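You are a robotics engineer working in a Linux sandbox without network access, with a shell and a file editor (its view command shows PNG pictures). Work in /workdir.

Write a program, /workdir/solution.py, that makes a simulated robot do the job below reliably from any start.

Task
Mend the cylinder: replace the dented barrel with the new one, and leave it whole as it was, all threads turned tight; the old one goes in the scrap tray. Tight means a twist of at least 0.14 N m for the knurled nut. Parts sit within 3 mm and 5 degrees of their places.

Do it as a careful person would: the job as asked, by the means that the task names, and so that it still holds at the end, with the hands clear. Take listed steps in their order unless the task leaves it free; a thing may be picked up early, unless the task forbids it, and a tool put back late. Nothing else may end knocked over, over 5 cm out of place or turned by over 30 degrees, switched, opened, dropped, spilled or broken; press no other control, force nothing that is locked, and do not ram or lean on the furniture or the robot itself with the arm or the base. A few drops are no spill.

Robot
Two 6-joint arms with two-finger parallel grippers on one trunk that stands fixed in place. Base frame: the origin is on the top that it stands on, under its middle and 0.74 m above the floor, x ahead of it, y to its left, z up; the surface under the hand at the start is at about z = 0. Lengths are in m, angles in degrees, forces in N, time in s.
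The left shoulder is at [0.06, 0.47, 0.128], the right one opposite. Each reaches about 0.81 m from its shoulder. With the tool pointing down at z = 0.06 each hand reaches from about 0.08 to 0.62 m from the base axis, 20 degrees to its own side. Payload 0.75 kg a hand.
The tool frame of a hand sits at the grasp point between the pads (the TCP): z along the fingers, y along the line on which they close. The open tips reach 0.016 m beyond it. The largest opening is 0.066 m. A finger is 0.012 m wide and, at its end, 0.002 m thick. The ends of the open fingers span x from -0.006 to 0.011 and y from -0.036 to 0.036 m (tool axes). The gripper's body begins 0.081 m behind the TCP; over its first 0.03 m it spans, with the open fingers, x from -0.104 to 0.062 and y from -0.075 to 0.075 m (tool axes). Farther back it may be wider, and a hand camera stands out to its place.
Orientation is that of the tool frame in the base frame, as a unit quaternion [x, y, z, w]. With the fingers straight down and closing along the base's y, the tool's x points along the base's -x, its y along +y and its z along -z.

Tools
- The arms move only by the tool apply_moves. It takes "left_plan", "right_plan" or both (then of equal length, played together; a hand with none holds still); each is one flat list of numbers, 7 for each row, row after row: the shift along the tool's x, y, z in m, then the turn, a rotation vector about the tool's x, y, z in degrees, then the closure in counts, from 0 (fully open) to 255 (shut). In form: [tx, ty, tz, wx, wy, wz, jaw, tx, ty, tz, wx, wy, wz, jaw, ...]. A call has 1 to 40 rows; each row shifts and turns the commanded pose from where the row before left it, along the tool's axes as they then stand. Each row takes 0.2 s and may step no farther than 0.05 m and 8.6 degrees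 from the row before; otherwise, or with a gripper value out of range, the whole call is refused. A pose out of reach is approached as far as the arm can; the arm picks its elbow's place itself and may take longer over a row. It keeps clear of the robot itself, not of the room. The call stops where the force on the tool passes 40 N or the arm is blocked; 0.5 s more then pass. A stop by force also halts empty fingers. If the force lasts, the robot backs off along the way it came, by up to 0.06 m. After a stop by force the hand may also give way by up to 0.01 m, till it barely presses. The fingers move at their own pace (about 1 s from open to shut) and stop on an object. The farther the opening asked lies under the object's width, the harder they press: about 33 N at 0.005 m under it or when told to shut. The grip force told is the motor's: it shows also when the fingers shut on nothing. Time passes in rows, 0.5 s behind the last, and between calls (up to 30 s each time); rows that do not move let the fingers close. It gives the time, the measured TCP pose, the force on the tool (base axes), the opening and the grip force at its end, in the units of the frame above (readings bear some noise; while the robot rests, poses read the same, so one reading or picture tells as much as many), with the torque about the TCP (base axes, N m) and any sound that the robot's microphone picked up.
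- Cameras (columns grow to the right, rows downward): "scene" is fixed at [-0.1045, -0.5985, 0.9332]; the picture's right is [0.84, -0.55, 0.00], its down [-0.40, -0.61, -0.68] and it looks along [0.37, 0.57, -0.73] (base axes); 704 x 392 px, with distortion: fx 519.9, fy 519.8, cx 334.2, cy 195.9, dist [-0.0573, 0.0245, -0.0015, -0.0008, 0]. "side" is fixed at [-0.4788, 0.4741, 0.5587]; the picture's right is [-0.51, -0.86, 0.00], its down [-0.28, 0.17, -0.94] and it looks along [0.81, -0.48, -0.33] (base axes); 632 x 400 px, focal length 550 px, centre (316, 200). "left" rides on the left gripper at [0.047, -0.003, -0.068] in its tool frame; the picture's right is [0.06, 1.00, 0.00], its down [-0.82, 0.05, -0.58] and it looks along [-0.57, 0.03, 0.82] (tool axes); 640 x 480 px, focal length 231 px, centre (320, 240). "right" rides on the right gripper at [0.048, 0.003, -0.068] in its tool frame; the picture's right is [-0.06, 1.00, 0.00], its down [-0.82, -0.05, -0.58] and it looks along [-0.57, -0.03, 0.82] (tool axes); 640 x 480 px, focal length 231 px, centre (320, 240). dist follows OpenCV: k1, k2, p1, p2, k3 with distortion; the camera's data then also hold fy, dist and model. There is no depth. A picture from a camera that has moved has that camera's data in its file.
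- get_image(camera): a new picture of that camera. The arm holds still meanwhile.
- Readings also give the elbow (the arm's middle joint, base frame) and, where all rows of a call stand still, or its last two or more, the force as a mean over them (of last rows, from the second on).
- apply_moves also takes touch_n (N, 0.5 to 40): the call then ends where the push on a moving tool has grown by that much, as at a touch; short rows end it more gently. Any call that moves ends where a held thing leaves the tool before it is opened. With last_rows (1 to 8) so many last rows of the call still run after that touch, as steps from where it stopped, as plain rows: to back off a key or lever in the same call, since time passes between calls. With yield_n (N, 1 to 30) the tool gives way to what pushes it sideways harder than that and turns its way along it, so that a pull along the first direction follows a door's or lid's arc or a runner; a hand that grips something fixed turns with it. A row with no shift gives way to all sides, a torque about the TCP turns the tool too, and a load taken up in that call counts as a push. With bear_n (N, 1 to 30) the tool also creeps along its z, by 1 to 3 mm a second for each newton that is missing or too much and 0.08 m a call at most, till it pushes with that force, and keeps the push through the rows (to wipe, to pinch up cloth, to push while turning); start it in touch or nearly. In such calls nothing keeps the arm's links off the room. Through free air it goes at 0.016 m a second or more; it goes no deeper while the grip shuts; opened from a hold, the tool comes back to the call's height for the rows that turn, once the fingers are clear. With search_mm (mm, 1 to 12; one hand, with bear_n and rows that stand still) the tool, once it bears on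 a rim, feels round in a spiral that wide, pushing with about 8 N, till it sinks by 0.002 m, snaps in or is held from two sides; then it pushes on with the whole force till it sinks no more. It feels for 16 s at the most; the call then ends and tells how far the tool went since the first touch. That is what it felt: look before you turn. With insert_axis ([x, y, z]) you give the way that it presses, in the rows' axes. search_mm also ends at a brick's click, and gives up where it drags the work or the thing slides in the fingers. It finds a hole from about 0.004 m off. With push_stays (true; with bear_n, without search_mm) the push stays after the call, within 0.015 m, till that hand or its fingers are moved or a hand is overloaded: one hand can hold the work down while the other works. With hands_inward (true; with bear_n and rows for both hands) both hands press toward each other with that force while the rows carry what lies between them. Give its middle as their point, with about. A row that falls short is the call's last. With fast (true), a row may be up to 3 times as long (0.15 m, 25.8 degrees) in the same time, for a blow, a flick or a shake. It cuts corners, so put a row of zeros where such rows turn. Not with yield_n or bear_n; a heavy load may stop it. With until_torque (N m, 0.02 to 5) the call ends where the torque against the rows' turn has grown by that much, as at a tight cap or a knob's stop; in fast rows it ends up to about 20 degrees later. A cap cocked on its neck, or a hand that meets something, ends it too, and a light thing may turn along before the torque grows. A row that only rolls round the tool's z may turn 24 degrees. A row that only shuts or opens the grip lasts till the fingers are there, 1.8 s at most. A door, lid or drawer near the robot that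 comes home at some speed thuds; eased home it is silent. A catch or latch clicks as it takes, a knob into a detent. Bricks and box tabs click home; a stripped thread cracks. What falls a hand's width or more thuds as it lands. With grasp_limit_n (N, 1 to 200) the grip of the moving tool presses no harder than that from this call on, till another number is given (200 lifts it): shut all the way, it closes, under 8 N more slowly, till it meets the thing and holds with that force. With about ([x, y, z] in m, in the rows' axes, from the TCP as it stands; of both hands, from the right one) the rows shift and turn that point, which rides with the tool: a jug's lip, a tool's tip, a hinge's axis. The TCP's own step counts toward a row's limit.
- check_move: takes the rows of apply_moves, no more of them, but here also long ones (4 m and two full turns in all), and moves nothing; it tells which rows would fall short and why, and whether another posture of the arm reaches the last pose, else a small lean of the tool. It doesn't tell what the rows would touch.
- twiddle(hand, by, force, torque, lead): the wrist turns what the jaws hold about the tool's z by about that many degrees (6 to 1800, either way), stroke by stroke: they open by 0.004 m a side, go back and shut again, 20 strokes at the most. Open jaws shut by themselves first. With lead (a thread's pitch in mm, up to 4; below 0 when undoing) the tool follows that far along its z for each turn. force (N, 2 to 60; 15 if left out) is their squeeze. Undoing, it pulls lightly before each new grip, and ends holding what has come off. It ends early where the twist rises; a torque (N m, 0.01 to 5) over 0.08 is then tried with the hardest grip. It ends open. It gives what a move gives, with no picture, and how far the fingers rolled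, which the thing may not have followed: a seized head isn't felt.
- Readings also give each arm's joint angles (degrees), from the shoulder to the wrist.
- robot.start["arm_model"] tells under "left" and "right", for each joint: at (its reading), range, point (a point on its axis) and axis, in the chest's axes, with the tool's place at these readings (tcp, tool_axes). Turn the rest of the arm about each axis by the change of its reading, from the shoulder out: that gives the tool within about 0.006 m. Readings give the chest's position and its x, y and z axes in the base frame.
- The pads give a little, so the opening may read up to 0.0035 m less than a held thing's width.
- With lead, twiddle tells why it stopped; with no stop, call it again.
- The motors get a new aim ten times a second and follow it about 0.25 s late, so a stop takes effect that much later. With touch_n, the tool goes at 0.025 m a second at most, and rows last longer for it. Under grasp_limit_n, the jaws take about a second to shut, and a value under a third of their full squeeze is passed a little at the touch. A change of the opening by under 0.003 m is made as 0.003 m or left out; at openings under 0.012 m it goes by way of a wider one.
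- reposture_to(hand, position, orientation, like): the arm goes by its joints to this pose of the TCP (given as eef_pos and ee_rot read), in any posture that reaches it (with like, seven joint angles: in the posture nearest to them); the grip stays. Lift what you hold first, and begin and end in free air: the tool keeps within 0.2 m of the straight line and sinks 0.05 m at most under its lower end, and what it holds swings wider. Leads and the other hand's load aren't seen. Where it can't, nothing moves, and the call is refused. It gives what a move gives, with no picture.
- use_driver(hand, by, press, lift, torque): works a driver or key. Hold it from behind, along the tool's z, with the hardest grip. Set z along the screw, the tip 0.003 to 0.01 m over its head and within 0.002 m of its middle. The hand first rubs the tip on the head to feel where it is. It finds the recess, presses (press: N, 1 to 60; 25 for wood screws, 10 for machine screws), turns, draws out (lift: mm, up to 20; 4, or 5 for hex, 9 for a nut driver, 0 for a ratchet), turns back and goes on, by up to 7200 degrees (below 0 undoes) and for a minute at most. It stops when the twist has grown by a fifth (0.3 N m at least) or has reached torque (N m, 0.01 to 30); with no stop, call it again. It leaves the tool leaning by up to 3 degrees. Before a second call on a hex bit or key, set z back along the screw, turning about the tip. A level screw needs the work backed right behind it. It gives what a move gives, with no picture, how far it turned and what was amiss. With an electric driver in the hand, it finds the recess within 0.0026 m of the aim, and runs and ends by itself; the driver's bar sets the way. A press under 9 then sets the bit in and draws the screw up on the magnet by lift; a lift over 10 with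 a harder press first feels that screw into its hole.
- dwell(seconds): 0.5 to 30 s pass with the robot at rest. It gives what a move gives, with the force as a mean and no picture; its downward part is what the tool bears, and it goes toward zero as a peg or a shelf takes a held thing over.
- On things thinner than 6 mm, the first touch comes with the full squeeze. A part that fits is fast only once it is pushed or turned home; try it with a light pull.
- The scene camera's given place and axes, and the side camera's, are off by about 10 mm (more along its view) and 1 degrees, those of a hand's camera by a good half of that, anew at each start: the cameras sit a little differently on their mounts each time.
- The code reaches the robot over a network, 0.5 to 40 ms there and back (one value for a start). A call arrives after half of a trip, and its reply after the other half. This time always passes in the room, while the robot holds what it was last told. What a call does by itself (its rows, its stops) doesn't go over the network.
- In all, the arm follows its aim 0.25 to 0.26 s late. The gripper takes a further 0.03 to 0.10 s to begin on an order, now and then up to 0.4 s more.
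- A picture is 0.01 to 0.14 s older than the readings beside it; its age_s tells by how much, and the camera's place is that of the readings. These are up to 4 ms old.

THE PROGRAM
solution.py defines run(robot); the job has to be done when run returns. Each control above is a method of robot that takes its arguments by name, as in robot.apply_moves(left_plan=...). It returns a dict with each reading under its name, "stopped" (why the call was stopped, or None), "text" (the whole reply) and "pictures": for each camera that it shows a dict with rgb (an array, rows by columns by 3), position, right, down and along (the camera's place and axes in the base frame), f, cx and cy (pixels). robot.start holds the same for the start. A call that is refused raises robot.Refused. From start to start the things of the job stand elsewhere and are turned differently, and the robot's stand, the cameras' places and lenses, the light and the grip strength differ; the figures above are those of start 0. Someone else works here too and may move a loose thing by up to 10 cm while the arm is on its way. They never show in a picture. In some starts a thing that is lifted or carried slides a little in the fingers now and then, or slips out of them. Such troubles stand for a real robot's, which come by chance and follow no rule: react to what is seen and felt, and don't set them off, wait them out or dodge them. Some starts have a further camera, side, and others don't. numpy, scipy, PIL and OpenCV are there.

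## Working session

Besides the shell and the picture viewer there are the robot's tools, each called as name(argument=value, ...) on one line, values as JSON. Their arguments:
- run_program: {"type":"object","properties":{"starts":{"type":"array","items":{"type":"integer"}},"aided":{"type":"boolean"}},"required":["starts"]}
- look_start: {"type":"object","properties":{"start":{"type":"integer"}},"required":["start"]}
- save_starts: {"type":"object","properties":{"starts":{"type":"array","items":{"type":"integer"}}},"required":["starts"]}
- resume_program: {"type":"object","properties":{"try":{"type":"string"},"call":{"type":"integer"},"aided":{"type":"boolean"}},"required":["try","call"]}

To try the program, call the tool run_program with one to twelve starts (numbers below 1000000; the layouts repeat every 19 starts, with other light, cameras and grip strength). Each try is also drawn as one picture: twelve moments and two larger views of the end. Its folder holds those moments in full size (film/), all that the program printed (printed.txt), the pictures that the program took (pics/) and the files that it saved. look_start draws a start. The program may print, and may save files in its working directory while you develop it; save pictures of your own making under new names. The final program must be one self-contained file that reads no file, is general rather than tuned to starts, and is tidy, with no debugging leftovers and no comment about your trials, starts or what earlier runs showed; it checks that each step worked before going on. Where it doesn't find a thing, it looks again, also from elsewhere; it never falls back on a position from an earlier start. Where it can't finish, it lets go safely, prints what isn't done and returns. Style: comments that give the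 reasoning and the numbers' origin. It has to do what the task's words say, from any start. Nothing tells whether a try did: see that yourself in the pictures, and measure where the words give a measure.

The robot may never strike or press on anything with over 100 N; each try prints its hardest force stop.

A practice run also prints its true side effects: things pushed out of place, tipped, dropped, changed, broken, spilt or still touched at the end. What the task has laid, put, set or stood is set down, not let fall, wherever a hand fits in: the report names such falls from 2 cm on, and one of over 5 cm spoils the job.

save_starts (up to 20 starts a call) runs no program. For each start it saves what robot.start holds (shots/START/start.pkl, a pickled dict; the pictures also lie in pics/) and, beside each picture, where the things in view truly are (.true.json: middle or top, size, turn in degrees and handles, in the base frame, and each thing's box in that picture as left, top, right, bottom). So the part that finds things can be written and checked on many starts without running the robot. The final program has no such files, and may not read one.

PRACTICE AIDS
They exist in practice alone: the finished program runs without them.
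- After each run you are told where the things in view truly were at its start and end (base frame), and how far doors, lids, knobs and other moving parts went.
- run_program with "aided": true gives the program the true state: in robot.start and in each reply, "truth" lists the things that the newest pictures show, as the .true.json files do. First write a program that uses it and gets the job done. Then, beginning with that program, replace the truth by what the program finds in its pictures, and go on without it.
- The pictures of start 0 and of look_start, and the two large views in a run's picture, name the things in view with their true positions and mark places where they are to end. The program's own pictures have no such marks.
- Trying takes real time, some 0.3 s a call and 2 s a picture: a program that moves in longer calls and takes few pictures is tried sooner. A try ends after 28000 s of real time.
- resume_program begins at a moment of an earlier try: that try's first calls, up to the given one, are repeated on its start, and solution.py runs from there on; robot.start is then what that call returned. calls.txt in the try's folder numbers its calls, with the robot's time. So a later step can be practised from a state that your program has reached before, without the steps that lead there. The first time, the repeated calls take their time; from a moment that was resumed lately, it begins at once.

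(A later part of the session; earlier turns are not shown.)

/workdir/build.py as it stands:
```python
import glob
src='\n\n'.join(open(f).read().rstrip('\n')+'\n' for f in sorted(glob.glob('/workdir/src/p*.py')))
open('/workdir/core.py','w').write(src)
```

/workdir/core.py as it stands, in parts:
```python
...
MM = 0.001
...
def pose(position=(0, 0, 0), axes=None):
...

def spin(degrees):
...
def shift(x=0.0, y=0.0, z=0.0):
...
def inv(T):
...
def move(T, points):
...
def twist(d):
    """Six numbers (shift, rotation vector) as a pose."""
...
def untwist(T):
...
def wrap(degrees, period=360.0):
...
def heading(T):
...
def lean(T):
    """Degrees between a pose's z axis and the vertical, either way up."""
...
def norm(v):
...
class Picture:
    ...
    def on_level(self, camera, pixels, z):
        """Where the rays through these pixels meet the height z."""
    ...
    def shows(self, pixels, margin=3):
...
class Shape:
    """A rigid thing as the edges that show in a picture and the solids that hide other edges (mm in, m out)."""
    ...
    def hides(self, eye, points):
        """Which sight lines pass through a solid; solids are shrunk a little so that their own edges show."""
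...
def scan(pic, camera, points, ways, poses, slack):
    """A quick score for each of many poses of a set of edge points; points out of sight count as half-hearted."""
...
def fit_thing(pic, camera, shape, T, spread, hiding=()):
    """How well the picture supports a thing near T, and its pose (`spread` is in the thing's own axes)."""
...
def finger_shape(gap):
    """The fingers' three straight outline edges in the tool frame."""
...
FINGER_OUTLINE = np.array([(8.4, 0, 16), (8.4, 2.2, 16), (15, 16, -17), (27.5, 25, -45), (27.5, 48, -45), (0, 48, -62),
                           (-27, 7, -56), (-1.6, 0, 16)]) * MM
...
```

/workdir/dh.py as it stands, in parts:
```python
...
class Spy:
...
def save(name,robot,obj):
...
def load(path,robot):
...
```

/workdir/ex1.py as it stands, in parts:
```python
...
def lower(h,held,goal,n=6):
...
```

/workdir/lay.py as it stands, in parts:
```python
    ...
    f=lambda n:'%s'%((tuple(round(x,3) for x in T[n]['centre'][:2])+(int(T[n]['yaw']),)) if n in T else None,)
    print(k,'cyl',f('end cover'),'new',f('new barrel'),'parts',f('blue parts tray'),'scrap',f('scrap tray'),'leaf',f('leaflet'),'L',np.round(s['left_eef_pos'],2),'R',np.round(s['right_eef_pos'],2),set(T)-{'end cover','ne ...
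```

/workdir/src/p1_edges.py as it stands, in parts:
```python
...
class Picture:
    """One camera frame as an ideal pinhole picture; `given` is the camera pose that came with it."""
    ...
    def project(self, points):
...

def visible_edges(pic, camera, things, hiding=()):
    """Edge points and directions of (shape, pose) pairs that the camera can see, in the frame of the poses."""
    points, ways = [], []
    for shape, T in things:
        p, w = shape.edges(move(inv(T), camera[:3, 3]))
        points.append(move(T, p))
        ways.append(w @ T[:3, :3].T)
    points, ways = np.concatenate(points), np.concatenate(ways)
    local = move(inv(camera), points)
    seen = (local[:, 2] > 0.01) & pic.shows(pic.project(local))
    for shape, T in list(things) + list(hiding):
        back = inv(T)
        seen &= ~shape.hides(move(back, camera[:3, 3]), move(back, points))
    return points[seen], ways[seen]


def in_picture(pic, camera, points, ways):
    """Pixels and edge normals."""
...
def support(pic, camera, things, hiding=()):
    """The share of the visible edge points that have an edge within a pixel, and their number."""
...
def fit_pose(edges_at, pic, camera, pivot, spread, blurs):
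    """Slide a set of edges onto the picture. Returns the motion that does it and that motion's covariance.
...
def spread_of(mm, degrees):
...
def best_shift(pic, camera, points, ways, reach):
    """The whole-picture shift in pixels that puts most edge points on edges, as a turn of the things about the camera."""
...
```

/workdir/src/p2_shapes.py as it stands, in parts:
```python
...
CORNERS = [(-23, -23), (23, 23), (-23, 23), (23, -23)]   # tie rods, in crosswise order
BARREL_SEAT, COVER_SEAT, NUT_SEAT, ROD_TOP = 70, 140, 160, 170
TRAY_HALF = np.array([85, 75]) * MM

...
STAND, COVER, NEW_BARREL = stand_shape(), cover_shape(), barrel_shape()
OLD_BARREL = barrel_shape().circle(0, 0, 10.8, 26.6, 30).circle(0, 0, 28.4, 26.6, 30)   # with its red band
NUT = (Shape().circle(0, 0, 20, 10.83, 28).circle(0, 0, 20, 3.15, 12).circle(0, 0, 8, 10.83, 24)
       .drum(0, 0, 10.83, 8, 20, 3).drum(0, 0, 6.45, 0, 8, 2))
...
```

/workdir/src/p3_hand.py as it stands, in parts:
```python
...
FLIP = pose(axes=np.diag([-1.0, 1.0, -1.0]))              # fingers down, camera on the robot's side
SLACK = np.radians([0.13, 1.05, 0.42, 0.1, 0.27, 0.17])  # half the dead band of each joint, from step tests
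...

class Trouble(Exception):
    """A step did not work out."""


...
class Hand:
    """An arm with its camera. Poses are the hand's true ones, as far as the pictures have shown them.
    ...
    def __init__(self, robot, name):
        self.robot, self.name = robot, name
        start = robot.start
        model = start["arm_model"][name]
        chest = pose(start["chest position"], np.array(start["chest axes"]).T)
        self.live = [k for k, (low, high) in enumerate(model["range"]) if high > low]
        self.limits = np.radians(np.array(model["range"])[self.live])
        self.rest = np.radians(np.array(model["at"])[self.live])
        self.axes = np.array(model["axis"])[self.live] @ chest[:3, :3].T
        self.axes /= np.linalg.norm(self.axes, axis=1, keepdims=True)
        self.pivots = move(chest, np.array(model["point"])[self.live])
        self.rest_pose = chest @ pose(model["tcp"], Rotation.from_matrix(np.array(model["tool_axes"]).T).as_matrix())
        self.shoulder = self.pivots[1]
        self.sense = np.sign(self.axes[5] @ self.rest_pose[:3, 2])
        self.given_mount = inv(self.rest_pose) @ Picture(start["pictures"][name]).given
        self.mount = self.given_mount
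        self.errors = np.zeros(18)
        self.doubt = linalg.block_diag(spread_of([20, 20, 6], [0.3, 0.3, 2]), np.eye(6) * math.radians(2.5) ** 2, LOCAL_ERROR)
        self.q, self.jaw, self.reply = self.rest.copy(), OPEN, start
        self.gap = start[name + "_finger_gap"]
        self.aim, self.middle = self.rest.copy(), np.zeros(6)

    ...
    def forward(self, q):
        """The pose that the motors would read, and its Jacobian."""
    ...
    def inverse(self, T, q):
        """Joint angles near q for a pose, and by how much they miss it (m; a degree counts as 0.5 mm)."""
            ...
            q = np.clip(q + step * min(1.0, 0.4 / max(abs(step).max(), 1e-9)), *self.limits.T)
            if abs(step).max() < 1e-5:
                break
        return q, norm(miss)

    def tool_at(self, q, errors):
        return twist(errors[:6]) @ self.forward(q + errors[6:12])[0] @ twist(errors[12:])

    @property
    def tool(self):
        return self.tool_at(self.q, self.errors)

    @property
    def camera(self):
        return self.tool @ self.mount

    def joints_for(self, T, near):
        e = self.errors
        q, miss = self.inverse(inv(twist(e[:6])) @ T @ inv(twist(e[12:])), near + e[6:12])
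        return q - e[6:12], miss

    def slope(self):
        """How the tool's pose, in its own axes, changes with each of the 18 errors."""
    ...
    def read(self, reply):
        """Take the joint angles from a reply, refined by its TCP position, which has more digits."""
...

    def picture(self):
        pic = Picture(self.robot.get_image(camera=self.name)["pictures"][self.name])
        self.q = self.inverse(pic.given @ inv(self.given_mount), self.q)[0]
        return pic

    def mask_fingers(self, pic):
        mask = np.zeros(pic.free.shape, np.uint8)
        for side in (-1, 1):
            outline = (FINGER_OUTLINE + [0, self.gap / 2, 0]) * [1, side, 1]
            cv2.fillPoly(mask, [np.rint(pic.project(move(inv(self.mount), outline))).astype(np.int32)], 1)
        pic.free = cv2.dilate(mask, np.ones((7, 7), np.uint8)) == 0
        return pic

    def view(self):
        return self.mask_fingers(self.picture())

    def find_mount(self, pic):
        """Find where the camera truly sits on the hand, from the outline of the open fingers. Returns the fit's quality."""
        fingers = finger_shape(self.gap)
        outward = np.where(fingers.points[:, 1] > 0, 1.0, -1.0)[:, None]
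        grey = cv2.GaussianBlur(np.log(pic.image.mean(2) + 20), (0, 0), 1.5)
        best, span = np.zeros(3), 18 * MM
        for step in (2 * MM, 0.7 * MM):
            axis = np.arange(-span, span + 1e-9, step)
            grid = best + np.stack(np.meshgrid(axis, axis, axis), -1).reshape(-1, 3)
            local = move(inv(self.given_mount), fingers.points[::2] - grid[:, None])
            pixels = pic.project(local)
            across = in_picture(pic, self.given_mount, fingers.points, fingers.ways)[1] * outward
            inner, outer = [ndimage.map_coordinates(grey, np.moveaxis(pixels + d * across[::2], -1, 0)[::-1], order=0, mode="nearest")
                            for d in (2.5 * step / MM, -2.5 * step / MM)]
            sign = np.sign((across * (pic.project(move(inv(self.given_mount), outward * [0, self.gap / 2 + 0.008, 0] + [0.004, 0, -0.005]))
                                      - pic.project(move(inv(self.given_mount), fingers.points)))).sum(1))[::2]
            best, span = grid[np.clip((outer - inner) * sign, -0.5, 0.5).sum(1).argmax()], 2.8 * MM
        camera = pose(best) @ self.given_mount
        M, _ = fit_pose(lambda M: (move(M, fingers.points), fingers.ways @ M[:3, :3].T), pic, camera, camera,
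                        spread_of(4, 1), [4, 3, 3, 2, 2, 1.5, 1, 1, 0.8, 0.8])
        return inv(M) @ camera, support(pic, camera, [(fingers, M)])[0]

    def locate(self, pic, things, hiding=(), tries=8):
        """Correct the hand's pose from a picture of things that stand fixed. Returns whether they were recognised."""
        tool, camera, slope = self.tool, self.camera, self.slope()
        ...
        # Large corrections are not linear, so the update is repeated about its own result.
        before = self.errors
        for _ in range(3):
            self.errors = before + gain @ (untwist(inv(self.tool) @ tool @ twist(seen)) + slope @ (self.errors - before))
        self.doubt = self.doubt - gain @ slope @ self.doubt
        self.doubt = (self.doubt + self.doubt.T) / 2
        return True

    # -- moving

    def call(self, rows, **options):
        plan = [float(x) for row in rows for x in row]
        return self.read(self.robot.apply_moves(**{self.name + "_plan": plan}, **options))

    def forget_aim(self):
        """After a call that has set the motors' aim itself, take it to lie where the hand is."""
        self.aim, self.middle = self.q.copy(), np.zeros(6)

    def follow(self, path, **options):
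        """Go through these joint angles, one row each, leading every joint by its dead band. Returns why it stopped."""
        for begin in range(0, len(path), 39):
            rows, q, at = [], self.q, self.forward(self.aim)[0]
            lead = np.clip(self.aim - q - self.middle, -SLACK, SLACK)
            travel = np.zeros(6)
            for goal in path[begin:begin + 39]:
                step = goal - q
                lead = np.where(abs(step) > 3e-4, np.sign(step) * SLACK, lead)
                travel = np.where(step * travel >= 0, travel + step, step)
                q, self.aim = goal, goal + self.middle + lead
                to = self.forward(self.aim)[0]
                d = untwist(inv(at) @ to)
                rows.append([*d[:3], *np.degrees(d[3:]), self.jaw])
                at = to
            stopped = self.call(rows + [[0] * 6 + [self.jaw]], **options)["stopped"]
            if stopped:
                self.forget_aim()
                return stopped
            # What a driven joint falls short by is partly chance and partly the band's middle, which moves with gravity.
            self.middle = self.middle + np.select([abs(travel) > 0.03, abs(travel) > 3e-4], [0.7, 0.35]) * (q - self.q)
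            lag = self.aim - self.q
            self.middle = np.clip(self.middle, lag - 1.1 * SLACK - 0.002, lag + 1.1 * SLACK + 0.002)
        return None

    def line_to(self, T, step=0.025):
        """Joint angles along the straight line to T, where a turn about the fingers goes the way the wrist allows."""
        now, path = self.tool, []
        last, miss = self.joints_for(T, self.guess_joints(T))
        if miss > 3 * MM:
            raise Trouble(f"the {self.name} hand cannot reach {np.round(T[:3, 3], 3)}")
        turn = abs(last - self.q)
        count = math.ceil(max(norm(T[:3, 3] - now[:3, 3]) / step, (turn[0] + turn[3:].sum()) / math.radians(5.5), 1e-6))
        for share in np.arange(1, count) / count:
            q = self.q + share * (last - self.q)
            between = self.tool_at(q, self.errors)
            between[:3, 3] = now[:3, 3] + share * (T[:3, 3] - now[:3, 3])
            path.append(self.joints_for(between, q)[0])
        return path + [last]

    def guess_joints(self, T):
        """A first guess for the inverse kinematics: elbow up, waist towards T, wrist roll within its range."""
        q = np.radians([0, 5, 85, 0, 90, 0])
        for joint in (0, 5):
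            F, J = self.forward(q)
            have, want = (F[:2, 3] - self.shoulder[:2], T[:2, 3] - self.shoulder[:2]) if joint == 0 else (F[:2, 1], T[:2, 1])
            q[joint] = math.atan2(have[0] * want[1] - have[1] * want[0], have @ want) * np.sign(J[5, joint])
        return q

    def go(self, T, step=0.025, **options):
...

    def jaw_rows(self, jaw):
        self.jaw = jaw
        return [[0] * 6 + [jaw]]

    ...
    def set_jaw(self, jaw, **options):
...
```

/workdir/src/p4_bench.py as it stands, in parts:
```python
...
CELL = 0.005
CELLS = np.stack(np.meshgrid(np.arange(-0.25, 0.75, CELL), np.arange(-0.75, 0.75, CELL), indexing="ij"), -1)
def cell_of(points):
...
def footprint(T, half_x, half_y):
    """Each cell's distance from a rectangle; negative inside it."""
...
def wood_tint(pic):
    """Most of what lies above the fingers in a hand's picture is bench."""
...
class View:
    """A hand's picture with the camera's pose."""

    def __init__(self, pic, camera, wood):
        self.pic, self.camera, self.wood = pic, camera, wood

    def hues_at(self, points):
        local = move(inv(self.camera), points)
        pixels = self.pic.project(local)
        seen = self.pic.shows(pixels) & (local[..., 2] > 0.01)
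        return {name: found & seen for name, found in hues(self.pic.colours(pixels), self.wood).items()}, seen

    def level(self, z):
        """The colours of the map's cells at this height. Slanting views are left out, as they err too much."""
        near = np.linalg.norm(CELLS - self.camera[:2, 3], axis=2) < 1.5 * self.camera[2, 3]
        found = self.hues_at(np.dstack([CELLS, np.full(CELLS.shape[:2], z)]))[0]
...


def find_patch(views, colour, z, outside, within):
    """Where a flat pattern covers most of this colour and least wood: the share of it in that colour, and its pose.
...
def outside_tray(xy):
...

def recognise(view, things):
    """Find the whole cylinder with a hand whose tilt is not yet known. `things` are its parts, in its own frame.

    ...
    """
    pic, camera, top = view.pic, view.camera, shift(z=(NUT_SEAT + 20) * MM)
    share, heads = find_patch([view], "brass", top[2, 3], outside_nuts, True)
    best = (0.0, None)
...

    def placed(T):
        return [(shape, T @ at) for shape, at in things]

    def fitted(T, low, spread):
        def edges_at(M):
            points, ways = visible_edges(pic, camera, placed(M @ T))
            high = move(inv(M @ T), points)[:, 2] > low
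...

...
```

View /workdir/v/a.png

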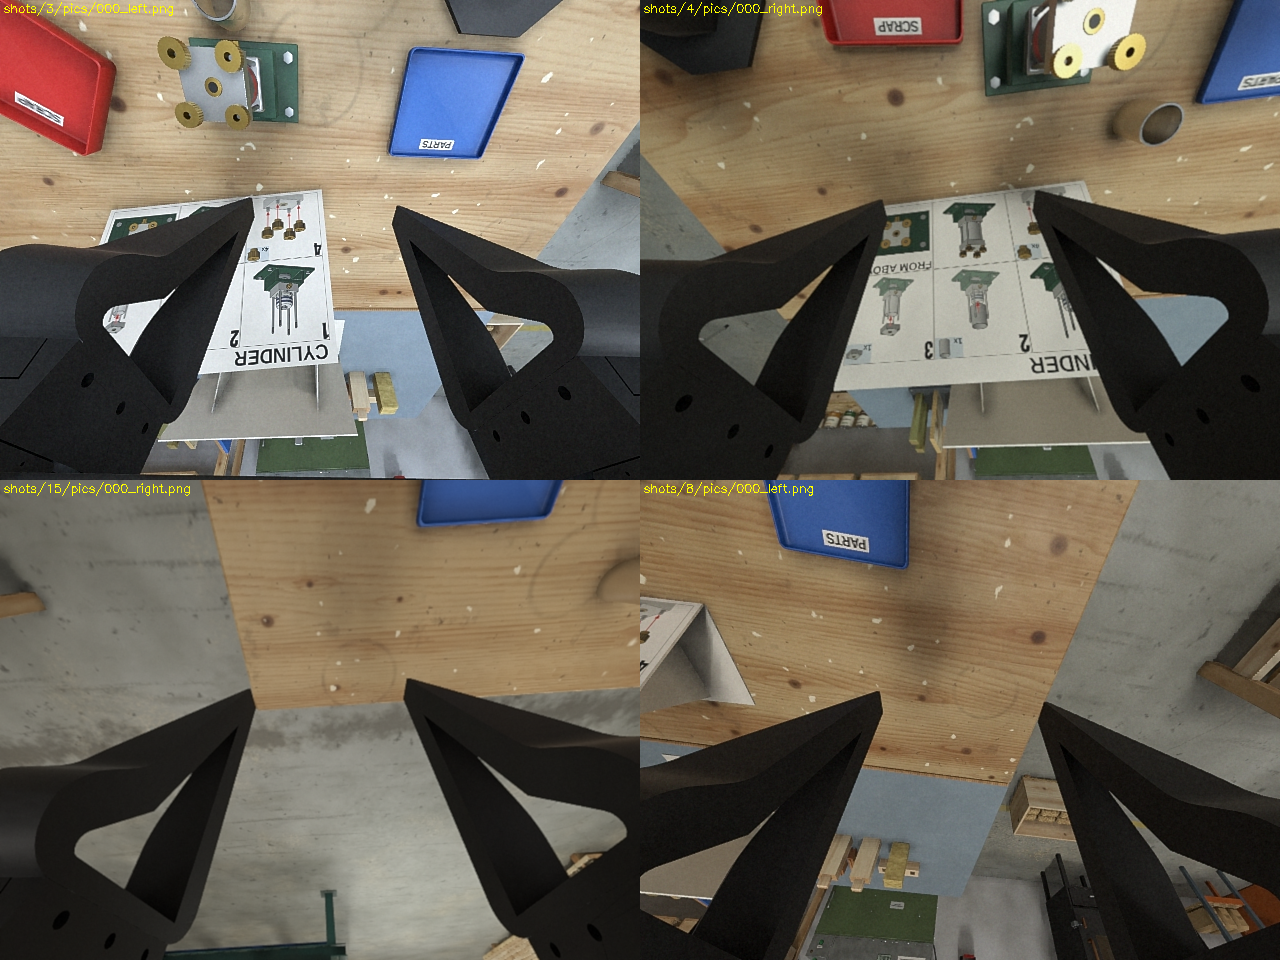

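```bash
cd /workdir; cp -r src src_old1; python3 - <<'E'
import re
s=open('src/p3_hand.py').read()

s=s.replace('''        self.shoulder = self.pivots[1]
''','''        self.arm_length = norm(self.pivots[2] - self.pivots[1]) + norm(self.pivots[4] - self.pivots[2])
        self.hand_length = norm(self.rest_pose[:3, 3] - self.pivots[4])
        self.side = np.sign(self.pivots[1, 1])
''')
s=s.replace("spread_of([20, 20, 6], [0.3, 0.3, 2])","spread_of([25, 25, 6], [0.3, 0.3, 3])")
s=s.replace('''    @property
    def camera(self):
''','''    @property
    def shoulder(self):
        return move(twist(self.errors[:6]), self.pivots[1])

    @property
    def camera(self):
''')
a=s.index('    def picture(self):');b=s.index('    # -- moving')
s=s[:a]+'''    def picture(self):
        """A new picture, in which the fingers are marked as hiding what lies behind them."""
        pic = Picture(self.robot.get_image(camera=self.name)["pictures"][self.name])
        self.q = self.inverse(pic.given @ inv(self.given_mount), self.q)[0]
        if self.mount is None:
            self.mount = self.find_mount(pic)
        mask = np.zeros(pic.free.shape, np.uint8)
        for side in (-1, 1):
            outline = (FINGER_OUTLINE + [0, self.gap / 2, 0]) * [1, side, 1]
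            cv2.fillPoly(mask, [np.rint(pic.project(move(inv(self.mount), outline))).astype(np.int32)], 1)
        pic.free = cv2.dilate(mask, np.ones((7, 7), np.uint8)) == 0
        return pic

    def find_mount(self, pic):
        """Where the camera truly sits on the hand, from the dark outline of the open fingers."""
        fingers, back = finger_shape(self.gap), inv(self.given_mount)
        points, ways = fingers.points[::2], fingers.ways[::2]
        flesh = np.outer(np.sign(points[:, 1]), [0, self.gap / 2 + 8 * MM, 0]) + [4 * MM, 0, -5 * MM]
        pixels, inward = in_picture(pic, self.given_mount, points, ways)
        inward *= np.sign((inward * (pic.project(move(back, flesh)) - pixels)).sum(1, keepdims=True))
        grey = cv2.GaussianBlur(np.log(pic.image.mean(2) + 20), (0, 0), 1.5)
        best = np.zeros(3)
        for span, step in ((18, 2), (2.8, 0.7)):
            axis = np.arange(-span, span + 1e-9, step) * MM
            grid = best + np.stack(np.meshgrid(axis, axis, axis), -1).reshape(-1, 3)
            pixels = pic.project(move(back, points - grid[:, None]))
            dark, light = [ndimage.map_coordinates(grey, np.moveaxis(pixels + d * inward, -1, 0)[::-1], order=0, mode="nearest")
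                           for d in (2.5 * step, -2.5 * step)]
            best = grid[np.clip(light - dark, -0.5, 0.5).sum(1).argmax()]
        camera = pose(best) @ self.given_mount
        M, _ = fit_pose(lambda M: (move(M, fingers.points), fingers.ways @ M[:3, :3].T), pic, camera, camera,
                        spread_of(4, 1), [4, 3, 3, 2, 2, 1.5, 1, 1, 0.8, 0.8])
        if support(pic, camera, [(fingers, M)])[0] < 0.6:
            raise Trouble(f"the {self.name} camera does not show the fingers clearly")
        return inv(M) @ camera

    def locate(self, pic, things, hiding=()):
        """Correct the hand's pose from a picture of things that stand fixed. Returns whether they were recognised."""
        tool, camera, slope = self.tool, self.camera, self.slope()
        dice, best = np.random.default_rng(0), (0.0, None)
        for attempt in range(6):
            wide = slope @ self.doubt @ slope.T + (spread_of(1.5, 0.4) if attempt else spread_of(0.2, 0.05))
            guess = tool @ twist(dice.multivariate_normal(np.zeros(6), wide) * (attempt > 1)) @ inv(tool)
            points, ways = visible_edges(pic, camera, moved(guess, things), hiding)
            if len(points) < 80:
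                continue
            # Three standard deviations of the picture's shift, for things 0.15 m away.
            reach = 3 * pic.f * math.sqrt(np.trace(wide[3:, 3:]) / 3 + np.trace(wide[:3, :3]) / 3 / 0.15 ** 2)
            if reach > 5:
                guess = best_shift(pic, camera, points, ways, min(round(reach), 40)) @ guess
            M, _ = fit_pose(lambda M: visible_edges(pic, camera, moved(M @ guess, things), hiding), pic, camera, tool,
                            4 * wide, [3, 3, 2, 2, 1.5, 1.5, 1, 1] if reach > 5 else [2, 1.5, 1.5, 1, 1])
            best = max(best, (support(pic, camera, moved(M @ guess, things), hiding)[0], M @ guess), key=first)
            if best[0] > 0.75:
                break
        self.score = best[0]
        if best[0] > 0.66:
            self.correct(pic, things, hiding, best[1])
        return best[0] > 0.66

    def correct(self, pic, things, hiding, motion):
        """The filter's update, for things that appear moved by about `motion` from their true places."""
        tool, camera, slope, before = self.tool, self.camera, self.slope(), self.errors
        M, noise = fit_pose(lambda M: visible_edges(pic, camera, moved(M @ motion, things), hiding), pic, camera, tool,
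                            spread_of(10, 3), [1, 0.8, 0.8])
        seen = inv(M @ motion) @ tool
        gain = self.doubt @ slope.T @ np.linalg.inv(slope @ self.doubt @ slope.T + noise + spread_of(0.05, 0.02))
        # Large corrections are not linear, so the update is repeated about its own result.
        for _ in range(3):
            self.errors = before + gain @ (untwist(inv(self.tool) @ seen) + slope @ (self.errors - before))
        self.doubt = self.doubt - gain @ slope @ self.doubt
        self.doubt = (self.doubt + self.doubt.T) / 2

'''+s[b:]
s=s.replace("        self.mount = self.given_mount\n","        self.mount = None\n")
a=s.index('    def forget_aim(self):');b=s.index('    def line_to(self')
s=s[:a]+'''    def follow(self, path, **options):
        """Go through these joint angles, one row each, leading every joint by its dead band. Returns why it stopped."""
        aims, q, travel = [self.aim], self.q, np.zeros(6)
        lead = np.clip(self.aim - q - self.middle, -SLACK, SLACK)
        for goal in path:
            step = goal - q
            lead = np.where(abs(step) > 3e-4, np.sign(step) * SLACK, lead)
            travel = np.where(step * travel >= 0, travel + step, step)
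            q, aim = goal, goal + self.middle + lead
            d = untwist(inv(self.forward(aims[-1])[0]) @ self.forward(aim)[0])
            count = math.ceil(max(norm(d[:3]) / 0.045, norm(d[3:]) / math.radians(8), 1e-6))
            aims += list(np.linspace(aims[-1], aim, count + 1)[1:])
        for begin in range(0, len(aims) - 1, 39):
            part = aims[begin:begin + 40]
            poses = [self.forward(aim)[0] for aim in part]
            steps = [untwist(inv(a) @ b) for a, b in zip(poses, poses[1:])] + [np.zeros(6)]
            stopped = self.call([[*d[:3], *np.degrees(d[3:]), self.jaw] for d in steps], **options)["stopped"]
            self.aim = part[-1]
            if stopped:
                self.aim = self.aim_after_stop(part) if "touch" in stopped else self.q.copy()
                return stopped
        # What a driven joint falls short by is partly chance and partly the band's middle, which moves with gravity.
        self.middle = self.middle + np.select([abs(travel) > 0.03, abs(travel) > 3e-4], [0.7, 0.35]) * (q - self.q)
        lag = self.aim - self.q
        self.middle = np.clip(self.middle, lag - 1.1 * SLACK - 0.002, lag + 1.1 * SLACK + 0.002)
        return None

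    def aim_after_stop(self, aims):
        """A touch leaves the motors' aim on the commanded line, level with the hand."""
        line = np.concatenate([np.linspace(a, b, 8) for a, b in zip(aims, aims[1:])])
        here = self.forward(self.q)[0][:3, 3]
        return min(line, key=lambda aim: norm(self.forward(aim)[0][:3, 3] - here))

'''+s[b:]
s=s.replace("have, want = (F[:2, 3] - self.shoulder[:2], T[:2, 3] - self.shoulder[:2]) if joint == 0 else (F[:2, 1], T[:2, 1])",
"have, want = (F[:2, 3] - self.pivots[1, :2], T[:2, 3] - self.shoulder[:2]) if joint == 0 else (F[:2, 1], T[:2, 1])")
open('src/p3_hand.py','w').write(s)
s=open('src/p1_edges.py').read()
s=s.replace('''def visible_edges(pic''','''def moved(M, things):
    return [(shape, M @ T) for shape, T in things]


def visible_edges(pic''',1)
open('src/p1_edges.py','w').write(s)
E
grep -h -i "stopped\|touch" runs/013_start0/printed.txt runs/011_start0/printed.txt runs/014_start0/printed.txt runs/009_start0/printed.txt| cut -c1-400 | sort | uniq | head -12
python3 - <<'E'
import pickle,sys
sys.path.insert(0,'/workdir')
from dh import *
seen=set()
for f in ['runs/013_start0/s6.pkl','runs/009_start0/n3.pkl']:
    spy,_=pickle.load(open('/workdir/'+f,'rb'))
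    for n,k,a,r in spy.log:
        if r.get('stopped') and r['stopped'][:25] not in seen: seen.add(r['stopped'][:25]);print(n,{x:y for x,y in a.items() if 'plan' not in x},r['stopped'])
E
```

```text
120 touch 202.1 d [  1.2  -0.1 -23. ] [0.3 0.2] F [1.0, 0.3, 0.9] Mz -0.01 gap 0.0207 stops so far: 3, the hardest at 49 N | stopped in row 7 (left hand): the force on the tool changed by as much as was asked; the commanded pose now lies on the row's line, as far along as the tool got
479 stroke 47 657.9 d [ -0.9   1.4 -18.9] [-0.2  0.3] F [-1.4, 4.4, -1.1] Mz -0.18 gap 0.0205 stops so far: 3, the hardest at 49 N | stopped in row 13 (left hand): the torque grew by the amount asked; the commanded pose is now the measured one
78 down13 116.5 d [ -2.4   3.3 -19.1] [-1.2 -0.5] F [-1.2, 1.0, 6.0] Mz 0.0 gap 0.0203 stops so far: 1, the hardest at 44 N | stopped in row 2 (left hand): the force on the tool passed its limit at 44 N (the readings are from after the stop); the commanded pose is now the measured one
79 down10 117.5 d [ -2.3   3.5 -19.1] [-1.1 -0.8] F [-0.6, -0.1, 7.2] Mz 0.03 gap 0.0203 stops so far: 2, the hardest at 49 N | stopped in row 2 (left hand): the force on the tool passed its limit at 49 N (the readings are from after the stop); the commanded pose is now the measured one
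80 down7 118.4 d [ -3.9   4.4 -19.3] [-1.5 -1.5] F [-1.2, -0.9, 2.0] Mz 0.03 gap 0.0203 stops so far: 3, the hardest at 49 N | stopped in row 2 (left hand): the force on the tool passed its limit at 49 N (the readings are from after the stop); the commanded pose is now the measured one
roll 80.0 aim 81.3 -0.04 23.6 0.0 [(0.17, -74.0)]  stopped in row 3 (left hand): the held thing left the tool; the commanded pose is now the measured one
stopped in row 7 (left hand): the force on the tool changed by as much as was asked; the commanded pose now lies on the row's line, as far along as the tool got
78 {} stopped in row 2 (left hand): the force on the tool passed its limit at 44 N (the readings are from after the stop); the commanded pose is now the measured one
120 {'touch_n': 3} stopped in row 7 (left hand): the force on the tool changed by as much as was asked; the commanded pose now lies on the row's line, as far along as the tool got
245 {'touch_n': 3} stopped in row 6 (left hand): the force on the tool changed by as much as was asked; the commanded pose now lies on the row's line, as far along as the tool got
371 {'touch_n': 6} stopped in row 4 (left hand): the force on the tool changed by as much as was asked; the commanded pose now lies on the row's line, as far along as the tool got
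479 {'until_torque': 0.12} stopped in row 13 (left hand): the torque grew by the amount asked; the commanded pose is now the measured one
```

```bash
cd /workdir; cut -c1-110 runs/014_start0/printed.txt | head -40; grep -h "stroke" runs/013_start0/printed.txt | cut -c1-120; python3 - <<'E'
import pickle,sys
sys.path.insert(0,'/workdir')
from dh import *
spy,_=pickle.load(open('/workdir/runs/013_start0/s6.pkl','rb'))
print(spy.log[-2][3]['text'])
E
```

```text
roll -35.0 aim -34.7 0.03 33.3 0.0205 [(0.17, 2.0)] 
roll -23.1 aim -22.7 0.04 32.4 0.0205 [(0.17, -10.0)] 
roll -11.0 aim -10.7 0.01 33.2 0.0205 [(0.17, -22.0)] 
roll 0.9 aim 1.3 0.02 33.7 0.0205 [(0.17, -34.0)] 
roll 12.7 aim 13.3 0.05 32.5 0.0205 [(0.17, -45.0)] 
roll 24.8 aim 25.3 0.11 33.2 0.0205 [(0.17, -57.0)] 
roll 30.1 aim 30.3 0.02 33.1 0.0203 [(0.17, -58.0)] 
roll 34.4 aim 35.3 0.14 33.1 0.0203 [(0.17, -62.0)] 
roll 39.4 aim 40.3 0.21 32.5 0.0203 [(0.17, -66.0)] 
roll 44.2 aim 45.3 0.27 32.5 0.0203 [(0.17, -69.0)] 
roll 49.0 aim 50.3 0.31 32.8 0.0203 [(0.17, -72.0)] 
roll 53.8 aim 55.3 0.33 32.9 0.0203 [(0.17, -75.0)] 
roll 58.6 aim 60.3 0.33 33.2 0.0205 [(0.17, -75.0)] 
roll 64.3 aim 65.3 0.2 33.1 0.0205 [(0.17, -75.0)] 
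roll 69.4 aim 70.3 0.1 32.8 0.0201 [(0.17, -75.0)] 
roll 74.2 aim 75.3 0.21 32.7 0.0199 [(0.17, -76.0)] 
roll 79.2 aim 80.3 0.24 33.6 0.0199 [(0.17, -76.0)] 
roll 84.2 aim 85.3 0.14 33.0 0.0194 [(0.17, -76.0)] 
roll 89.7 aim 90.3 0.07 32.6 0.0186 [(0.17, -77.0)] 
roll 94.3 aim 95.3 0.22 33.1 0.0179 [(0.17, -77.0)] 
roll 99.0 aim 100.3 0.29 32.7 0.0175 [(0.17, -77.0)] 
roll 103.8 aim 105.3 0.29 33.1 0.0171 [(0.17, -77.0)] 
back
roll 99.6 aim 99.3 -0.07 33.2 0.0167 [(0.17, -76.0)] 
roll 94.0 aim 93.3 -0.18 33.1 0.0165 [(0.17, -74.0)] 
roll 87.3 aim 87.3 0.06 33.3 0.0152 [(0.17, -75.0)] 
roll 81.2 aim 81.3 0.01 33.1 0.0129 [(0.17, -76.0)] 
roll 76.2 aim 75.3 -0.21 32.8 0.0112 [(0.17, -74.0)] 
roll 69.7 aim 69.3 -0.05 32.9 0.0087 [(0.17, -74.0)] 
roll 64.1 aim 63.3 -0.19 33.6 0.0072 [(0.17, -75.0)] 
roll 57.4 aim 57.3 -0.07 32.7 0.0042 [(0.17, -75.0)] 
again
roll 80.0 aim 81.3 -0.04 23.6 0.0 [(0.17, -74.0)]  stopped in row 3 (left hand): the held thing left the tool;
roll 103.6 aim 105.3 0.03 23.9 0.0 [(0.17, -74.0)] 
roll 127.6 aim 129.3 0.04 23.9 0.0 [(0.17, -74.0)] 
422 stroke 167 576.8 d [  0.2   0.1 -24.9] [0.5 0.1] F [0.3, -0.1, 3.3] Mz 0.05 gap 0.0205 stops so far: 3, the hardest 
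428 stroke 167 587.2 d [  0.3   0.2 -23.2] [0.4 0.1] F [-1.3, 0.4, 4.4] Mz 0.05 gap 0.0207 stops so far: 3, the hardest 
435 stroke 168 598.5 d [  0.1  -0.  -22.3] [ 0.5 -0.1] F [1.0, -1.8, 0.7] Mz 0.01 gap 0.0207 stops so far: 3, the hardes
443 stroke 168 610.7 d [  0.   -0.5 -21.5] [0.3 0.3] F [0.4, -3.0, 0.6] Mz 0.06 gap 0.0205 stops so far: 3, the hardest 
457 stroke 169 628.7 d [ -0.   -0.  -20.7] [ 0.  -0.2] F [-1.1, 2.6, -0.3] Mz 0.03 gap 0.0203 stops so far: 3, the harde
469 stroke 168 644.6 d [ -0.2  -0.9 -19.1] [0.2 0. ] F [-1.3, 3.4, -3.2] Mz 0.01 gap 0.0203 stops so far: 3, the hardest
479 stroke 47 657.9 d [ -0.9   1.4 -18.9] [-0.2  0.3] F [-1.4, 4.4, -1.1] Mz -0.18 gap 0.0205 stops so far: 3, the harde
t: 657.9
left_eef_pos: [0.2211, 0.1056, 0.1764]
left_ee_rot: [0.843, 0.536, 0.033, -0.02]
left_force: [-1.4, 4.4, -1.1]
left_moment: [-0.01, 0.01, -0.18]
left_finger_gap: 0.0205
left_gripper_force: 32.8
left_joint angles: [67.8, 10.0, 0.0, 87.2, -3.3, 85.7, -47.0]
left_elbow: [0.1019, 0.3669, 0.4128]
right_eef_pos: [0.3, -0.4698, 0.3264]
right_ee_rot: [-0.001, 1.0, 0.0, -0.004]
right_force: [0.0, 0.4, 0.0]
right_moment: [0.02, 0.0, 0.01]
right_finger_gap: 0.0659
right_gripper_force: 0.0
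right_joint angles: [0.1, -19.3, 0.0, 90.8, 0.0, 108.9, -0.1]
right_elbow: [0.0169, -0.47, 0.4309]
left joints allow a turn about the tool's z of: [130.0, -220.0]
chest position: [0.0, 0.0001, 0.128]
chest axes: [[1.0, 0.0, 0.0], [0.0, 1.0, 0.0], [0.0, 0.0, 1.0]]
stops so far: 3, the hardest at 49 N
stopped in row 13 (left hand): the torque grew by the amount asked; the commanded pose is now the measured one
```

```bash
cd /workdir; python3 - <<'E'
s=open('src/p3_hand.py').read()
s=s.replace('self.aim_after_stop(part) if "touch" in stopped else self.q.copy()','self.aim_after_stop(part) if TOUCHED in stopped else self.q.copy()')
s=s.replace('''

class Trouble(Exception):''','''TOUCHED = "row's line"                                   # words in the reply of a call that a touch has ended


class Trouble(Exception):''',1)
a=s.index('    def jaw_rows(self')
s=s[:a]+'''    def set_jaw(self, jaw):
        self.jaw = jaw
        self.call([[0] * 6 + [jaw]] * 2)

    @property
    def roll(self):
        """The last joint's aim in degrees; it grows clockwise as seen from behind the hand, as when doing up a nut."""
        return self.sense * math.degrees(self.aim[5])

    def roll_to(self, roll, jaw, step=23.9, **options):
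        """Set the fingers, then turn the last joint alone. Returns why it stopped."""
        turn = roll - self.roll
        count = max(1, min(37, math.ceil(abs(turn) / step)))
        rows = [[0] * 6 + [jaw]] * (jaw != self.jaw) + [[0] * 5 + [turn / count, jaw]] * count + [[0] * 6 + [jaw]] * 2
        self.jaw = jaw
        stopped = self.call(rows, **options)["stopped"]
        self.aim = self.q.copy() if stopped else np.r_[self.aim[:5], self.sense * math.radians(roll)]
        return stopped

    @property
    def twist(self):
        """The torque that the upright hand puts on what it holds, positive when doing up."""
        return self.reply[self.name + "_moment"][2]
'''
s=s.replace("def twist(self):","def torque(self):")
s=s.replace("        self.mount = None\n","        self.mount = self.wood = None\n        self.part = self.hold = None\n")
s=s.replace("            self.mount = self.find_mount(pic)\n","            self.mount, self.wood = self.find_mount(pic), wood_tint(pic)\n")
open('src/p3_hand.py','w').write(s)
E
cat > src/p5_things.py <<'E'
# ---------------------------------------------------------------- what stands where

TALL = 0.07   # the tallest loose thing is a barrel


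class Part:
    """A loose part. Sizes in mm: `grip` is the TCP's height over its seating face, `foot` what sticks out below that."""

    def __init__(self, name, shape, seat, width, height, grip, foot=0, square=False, play=0):
        self.name, self.shape, self.seat, self.square = name, shape, seat, square
        self.width, self.height, self.grip, self.foot, self.play = np.array([width, height, grip, foot, play]) * MM
        self.radius = self.width / (math.sqrt(2) if square else 2)
        self.opening = min(self.width + 12 * MM, 0.066)
        self.pose, self.mounted, self.turn = seat, True, 0.0

    @property
    def rise(self):
        return self.pose[2, 3] - self.seat[2, 3]

    @property
    def seated(self):
        return self.mounted and self.rise < 1.2 * MM

    def seen_at(self, T):
        """Take a pose from a picture. On the cylinder only the height is in doubt, as the rods guide every part."""
        off = inv(self.seat) @ T
        self.mounted = norm(off[:2, 3]) < 3 * MM and -3 * MM < off[2, 3] < self.play + 3 * MM and lean(T) < 5
        self.pose = self.seat @ shift(z=max(off[2, 3], 0)) if self.mounted else pose(T[:3, 3]) @ spin(heading(T))


class Tray:
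    def __init__(self, colour, rim):
        self.colour, self.rim, self.floor, self.pose = colour, rim * MM, 4 * MM, None
        self.shape = Shape().outline(*(TRAY_HALF / MM - 1.5), rim, 24)

    def find(self, views, within=True):
        """Look for the tray by its colour, then lay its rim onto the picture that shows it best."""
        share, T = find_patch(views, self.colour, self.rim / 2, outside_tray, within)
        if share > 0.5:
            fits = [fit_thing(view.pic, view.camera, self.shape, T, spread_of([6, 6, 0.5], [0.1, 0.1, 4]), view.hiding) for view in views]
            score, fitted = max(fits, key=first)
            T = fitted if score > 0.6 else T
            self.pose = shift(*T[:2, 3]) @ spin(heading(T))
        return share > 0.5

    def holds(self, part):
        return outside_tray(move(inv(self.pose), part.pose[:3, 3])[:2]) < -part.radius + 5 * MM


class Bench:
    """The cylinder with its parts, the trays, and a map of what the hands must keep clear of."""

    def __init__(self, stand):
        self.stand = stand
        self.old, self.new = [Part(name, shape, stand @ shift(z=BARREL_SEAT * MM), 52.2, 70, 55)
                              for name, shape in (("dented barrel", OLD_BARREL), ("new barrel", NEW_BARREL))]
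        self.new.pose, self.new.mounted = None, False
        self.cover = Part("end cover", COVER, stand @ shift(z=COVER_SEAT * MM), 60, 22, 15, foot=5, square=True)
        self.nuts = [Part(f"nut {k + 1}", NUT, stand @ shift(x * MM, y * MM, NUT_SEAT * MM), 21.7, 20, 19, play=THREAD)
                     for k, (x, y) in enumerate(CORNERS)]
        self.parts = [self.old, self.new, self.cover] + self.nuts
        self.scrap_tray, self.parts_tray = Tray("red", 35), Tray("blue", 16)
        self.bare = np.zeros(CELLS.shape[:2], bool)
        self.lifted = None

    def standing(self):
        return [part for part in self.parts if part.pose is not None and part is not self.lifted]

    def trays(self):
        return [tray for tray in (self.scrap_tray, self.parts_tray) if tray.pose is not None]

    def landmarks(self):
        return [(STAND, self.stand)] + [(part.shape, part.seat) for part in self.standing() if part.seated]

    def note(self, views):
        """Mark as bare what was seen to be wood, or lies under a known thing; knots and specks of paint don't count."""
        for view in views:
            self.bare |= view.level(0)["wood"]
        self.bare |= footprint(self.stand, 0.05, 0.075) < 0.02
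        for tray in self.trays():
            self.bare |= footprint(tray.pose, *TRAY_HALF) < 0.02
        for part in self.standing():
            self.bare |= footprint(part.pose, 0, 0) < part.radius + 0.015
        self.bare = ~ndimage.binary_opening(~self.bare, np.ones((5, 5)), border_value=1)

    def skyline(self, without=None):
        """The height of what stands on each cell.

        What was never seen bare is taken to rise as steeply and as high as the leaflet, the tallest thing about.
        """
        heights = np.minimum(1.8 * CELL * ndimage.distance_transform_edt(~self.bare), 0.275)
        mast = shift(x=-0.14)
        blocks = [(footprint(self.stand, 0.05, 0.075) < 0, 0.013), (footprint(self.stand, 0.04, 0.043) < 0, 0.046),
                  (footprint(self.stand, 0.03, 0.03) < 0, BARREL_SEAT * MM), (footprint(self.stand, 0.026, 0.026) < 0, ROD_TOP * MM),
                  (footprint(shift(), 0, 0) < 0.05, 0.08), (footprint(mast, 0.12, 0) < 0.03, 0.6)]
        blocks += [(abs(footprint(tray.pose, *TRAY_HALF) + 0.002) < 0.004, tray.rim) for tray in self.trays()]
        blocks += [(footprint(part.pose, 0, 0) < part.radius, part.pose[2, 3] + part.height)
                   for part in self.standing() if part is not without]
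        for cells, top in blocks:
            heights = np.maximum(heights, cells * top)
        return heights

    def floor_at(self, xy):
        return max([0.0] + [tray.floor for tray in self.trays() if outside_tray(move(inv(tray.pose), [*xy, 0])[:2]) < 0])

    def sight(self, view, part, T, mm=4):
        """How well a view shows the part upright near T, and its pose there."""
        others = [(STAND, self.stand)] + [(other.shape, other.pose) for other in self.standing() if other is not part]
        return fit_thing(view.pic, view.camera, part.shape, T, spread_of([mm, mm, 1.5], [0.5, 0.5, 5 if part.square else 0.01]),
                         others + view.hiding)

    def search(self, views, part):
        """Look for a part that stands anywhere on the bench. Returns how well the views show it, and its pose."""
        taken = footprint(self.stand, 0.05, 0.075) < 0
        for other in self.standing():
            if other is not part:
                taken |= footprint(other.pose, 0, 0) < other.width / 2
        turns = [spin(yaw) for yaw in (range(-45, 45, 10) if part.square else [0])]
        turns = np.array(turns) if part.pose is None else spin(heading(part.pose)) @ np.array(turns)
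        top = part.shape.points[:, 2] > part.height - 3 * MM
        points, ways = part.shape.points[top][::2], part.shape.ways[top][::2]
        best = (0.0, None)
        for view in views:
            pic = view.pic
            pixels = np.stack(np.meshgrid(np.arange(0, pic.width, 3), np.arange(0, pic.height, 3)), -1).reshape(-1, 2)
            xy = pic.on_level(view.camera, pixels[pic.shows(pixels)], part.foot + part.height)[:, :2]
            xy = xy[(np.linalg.norm(xy - view.camera[:2, 3], axis=1) < 1.3 * view.camera[2, 3]) & ~taken[cell_of(xy)]]
            poses = np.repeat(turns[None], len(xy), 0)
            poses[:, :, :2, 3], poses[:, :, 2, 3] = xy[:, None], part.foot
            poses = poses.reshape(-1, 4, 4)
            scores = scan(pic, view.camera, points, ways, poses, 2)
            for _ in range(4):
                T = poses[scores.argmax()]
                scores[np.linalg.norm(poses[:, :2, 3] - T[:2, 3], axis=1) < part.radius] = 0
                T = self.sight(view, part, shift(z=self.floor_at(T[:2, 3])) @ T)[1]
                fits = sorted((self.sight(other, part, T, 3) for other in views), key=first)[-2:]
                best = max(best, (sum(map(first, fits)) / len(fits), fits[-1][1]), key=first)
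        return best
E
python3 - <<'E'
s=open('/workdir/src/p2_shapes.py').read()
s=s.replace("TRAY_HALF =","THREAD = 6                                              # a nut is free this far above its seat; the pitch is 1 mm\nTRAY_HALF =")
open('/workdir/src/p2_shapes.py','w').write(s)
s=open('/workdir/src/p4_bench.py').read()
s=s.replace('''    """A hand's picture with the camera's pose."""

    def __init__(self, pic, camera, wood):
        self.pic, self.camera, self.wood = pic, camera, wood
''','''    """A hand's picture with the camera's pose, and what the hand holds in front of it."""

    def __init__(self, hand, pic):
        self.pic, self.camera, self.wood = pic, hand.camera, hand.wood
        self.hiding = [(hand.part.shape, hand.tool @ hand.hold)] if hand.part else []
''')
s=s.replace('''        seen = self.pic.shows(pixels) & (local[..., 2] > 0.01)
''','''        seen = self.pic.shows(pixels) & (local[..., 2] > 0.01)
        for shape, T in self.hiding:
            seen[seen] = ~shape.hides(move(inv(T), self.camera[:3, 3]), move(inv(T), points[seen]))
''')
s=s.replace("def recognise(view, things):","def recognise(view):")
s=s.replace(" `things` are its parts, in its own frame.","")
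s=s.replace('''    share, heads = find_patch(''','''    things = Bench(np.eye(4)).landmarks()
    share, heads = find_patch(''')
s=s.replace('''    def placed(T):
        return [(shape, T @ at) for shape, at in things]

''','').replace("placed(M @ T)","moved(M @ T, things)").replace("placed(T)","moved(T, things)")
open('/workdir/src/p4_bench.py','w').write(s)
E
cat > src/p7_job.py <<'E'
# ---------------------------------------------------------------- the job

# Where each hand looks over its half of the bench from: x, y to its own side, and its turn. The leaflet is lower.
LOOKOUTS = [(0.21, 0.07, 0), (0.19, 0.15, 150), (0.11, 0.24, -20), (0.28, 0.3, -45), (0.3, 0.14, 0)]
HIGH = 0.32


def upright(x, y, z, yaw):
    return shift(x, y, z) @ spin(yaw) @ FLIP


class Job:
    def __init__(self, robot):
        self.hands = [Hand(robot, name) for name in ("left", "right")]
        self.bench, self.placed, self.parked = None, set(), set()

    def park(self, hand):
        if hand not in self.parked:
            hand.go(upright(0.3, 0.47 * hand.side, HIGH, 0), 0.035)
            self.parked.add(hand)

    def use(self, hand):
        """Only one hand is over the work at a time."""
        for other in self.hands:
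            if other is not hand:
                self.park(other)
        self.parked.discard(hand)

    def place_hand(self, hand, pic):
        """Tie a hand to the cylinder for the first time. The first hand to see it fixes where it stands on the map."""
        score, seen = recognise(View(hand, pic))
        if score < 0.7:
            return
        if self.bench is None:
            self.bench = Bench(shift(*move(seen, [0, 0, NUT_SEAT * MM])[:2]) @ spin(heading(seen)))
        if abs(wrap(heading(seen) - heading(self.bench.stand))) > 90:
            seen = seen @ spin(180)
        hand.correct(pic, self.bench.landmarks(), [], seen @ inv(self.bench.stand))
        self.placed.add(hand)

    def survey(self, hand):
        """Views of the bench from all of a hand's lookouts."""
        self.use(hand)
        views = []
        for x, y, yaw in 2 * LOOKOUTS:
            hand.go(upright(x, y * hand.side, HIGH, yaw * hand.side), 0.035)
            pic = hand.picture()
            if hand in self.placed:
                hand.locate(pic, self.bench.landmarks())
            else:
                self.place_hand(hand, pic)
            if hand in self.placed:
                views.append(View(hand, pic))
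                print(hand.name, getattr(hand,'score',None), np.round(hand.errors[:3]*1e3), np.degrees(hand.errors[5:12]).round(1))
            if len(views) == len(LOOKOUTS):
                return views
        raise Trouble(f"the {hand.name} camera does not find the cylinder")
E
python3 build.py; cat > solution.py <<'E'
import sys; sys.path.insert(0,'/workdir')
from dh import *
def run(robot):
    robot=Spy(robot);job=Job(robot)
    views=[]
    for h in job.hands: h.picture()
    for h in job.hands[::-1]: views+=job.survey(h)
    for v in views: v.pic.edge_maps={}
    save('survey',robot,(job,views))
E
```

```text
(no output)
```

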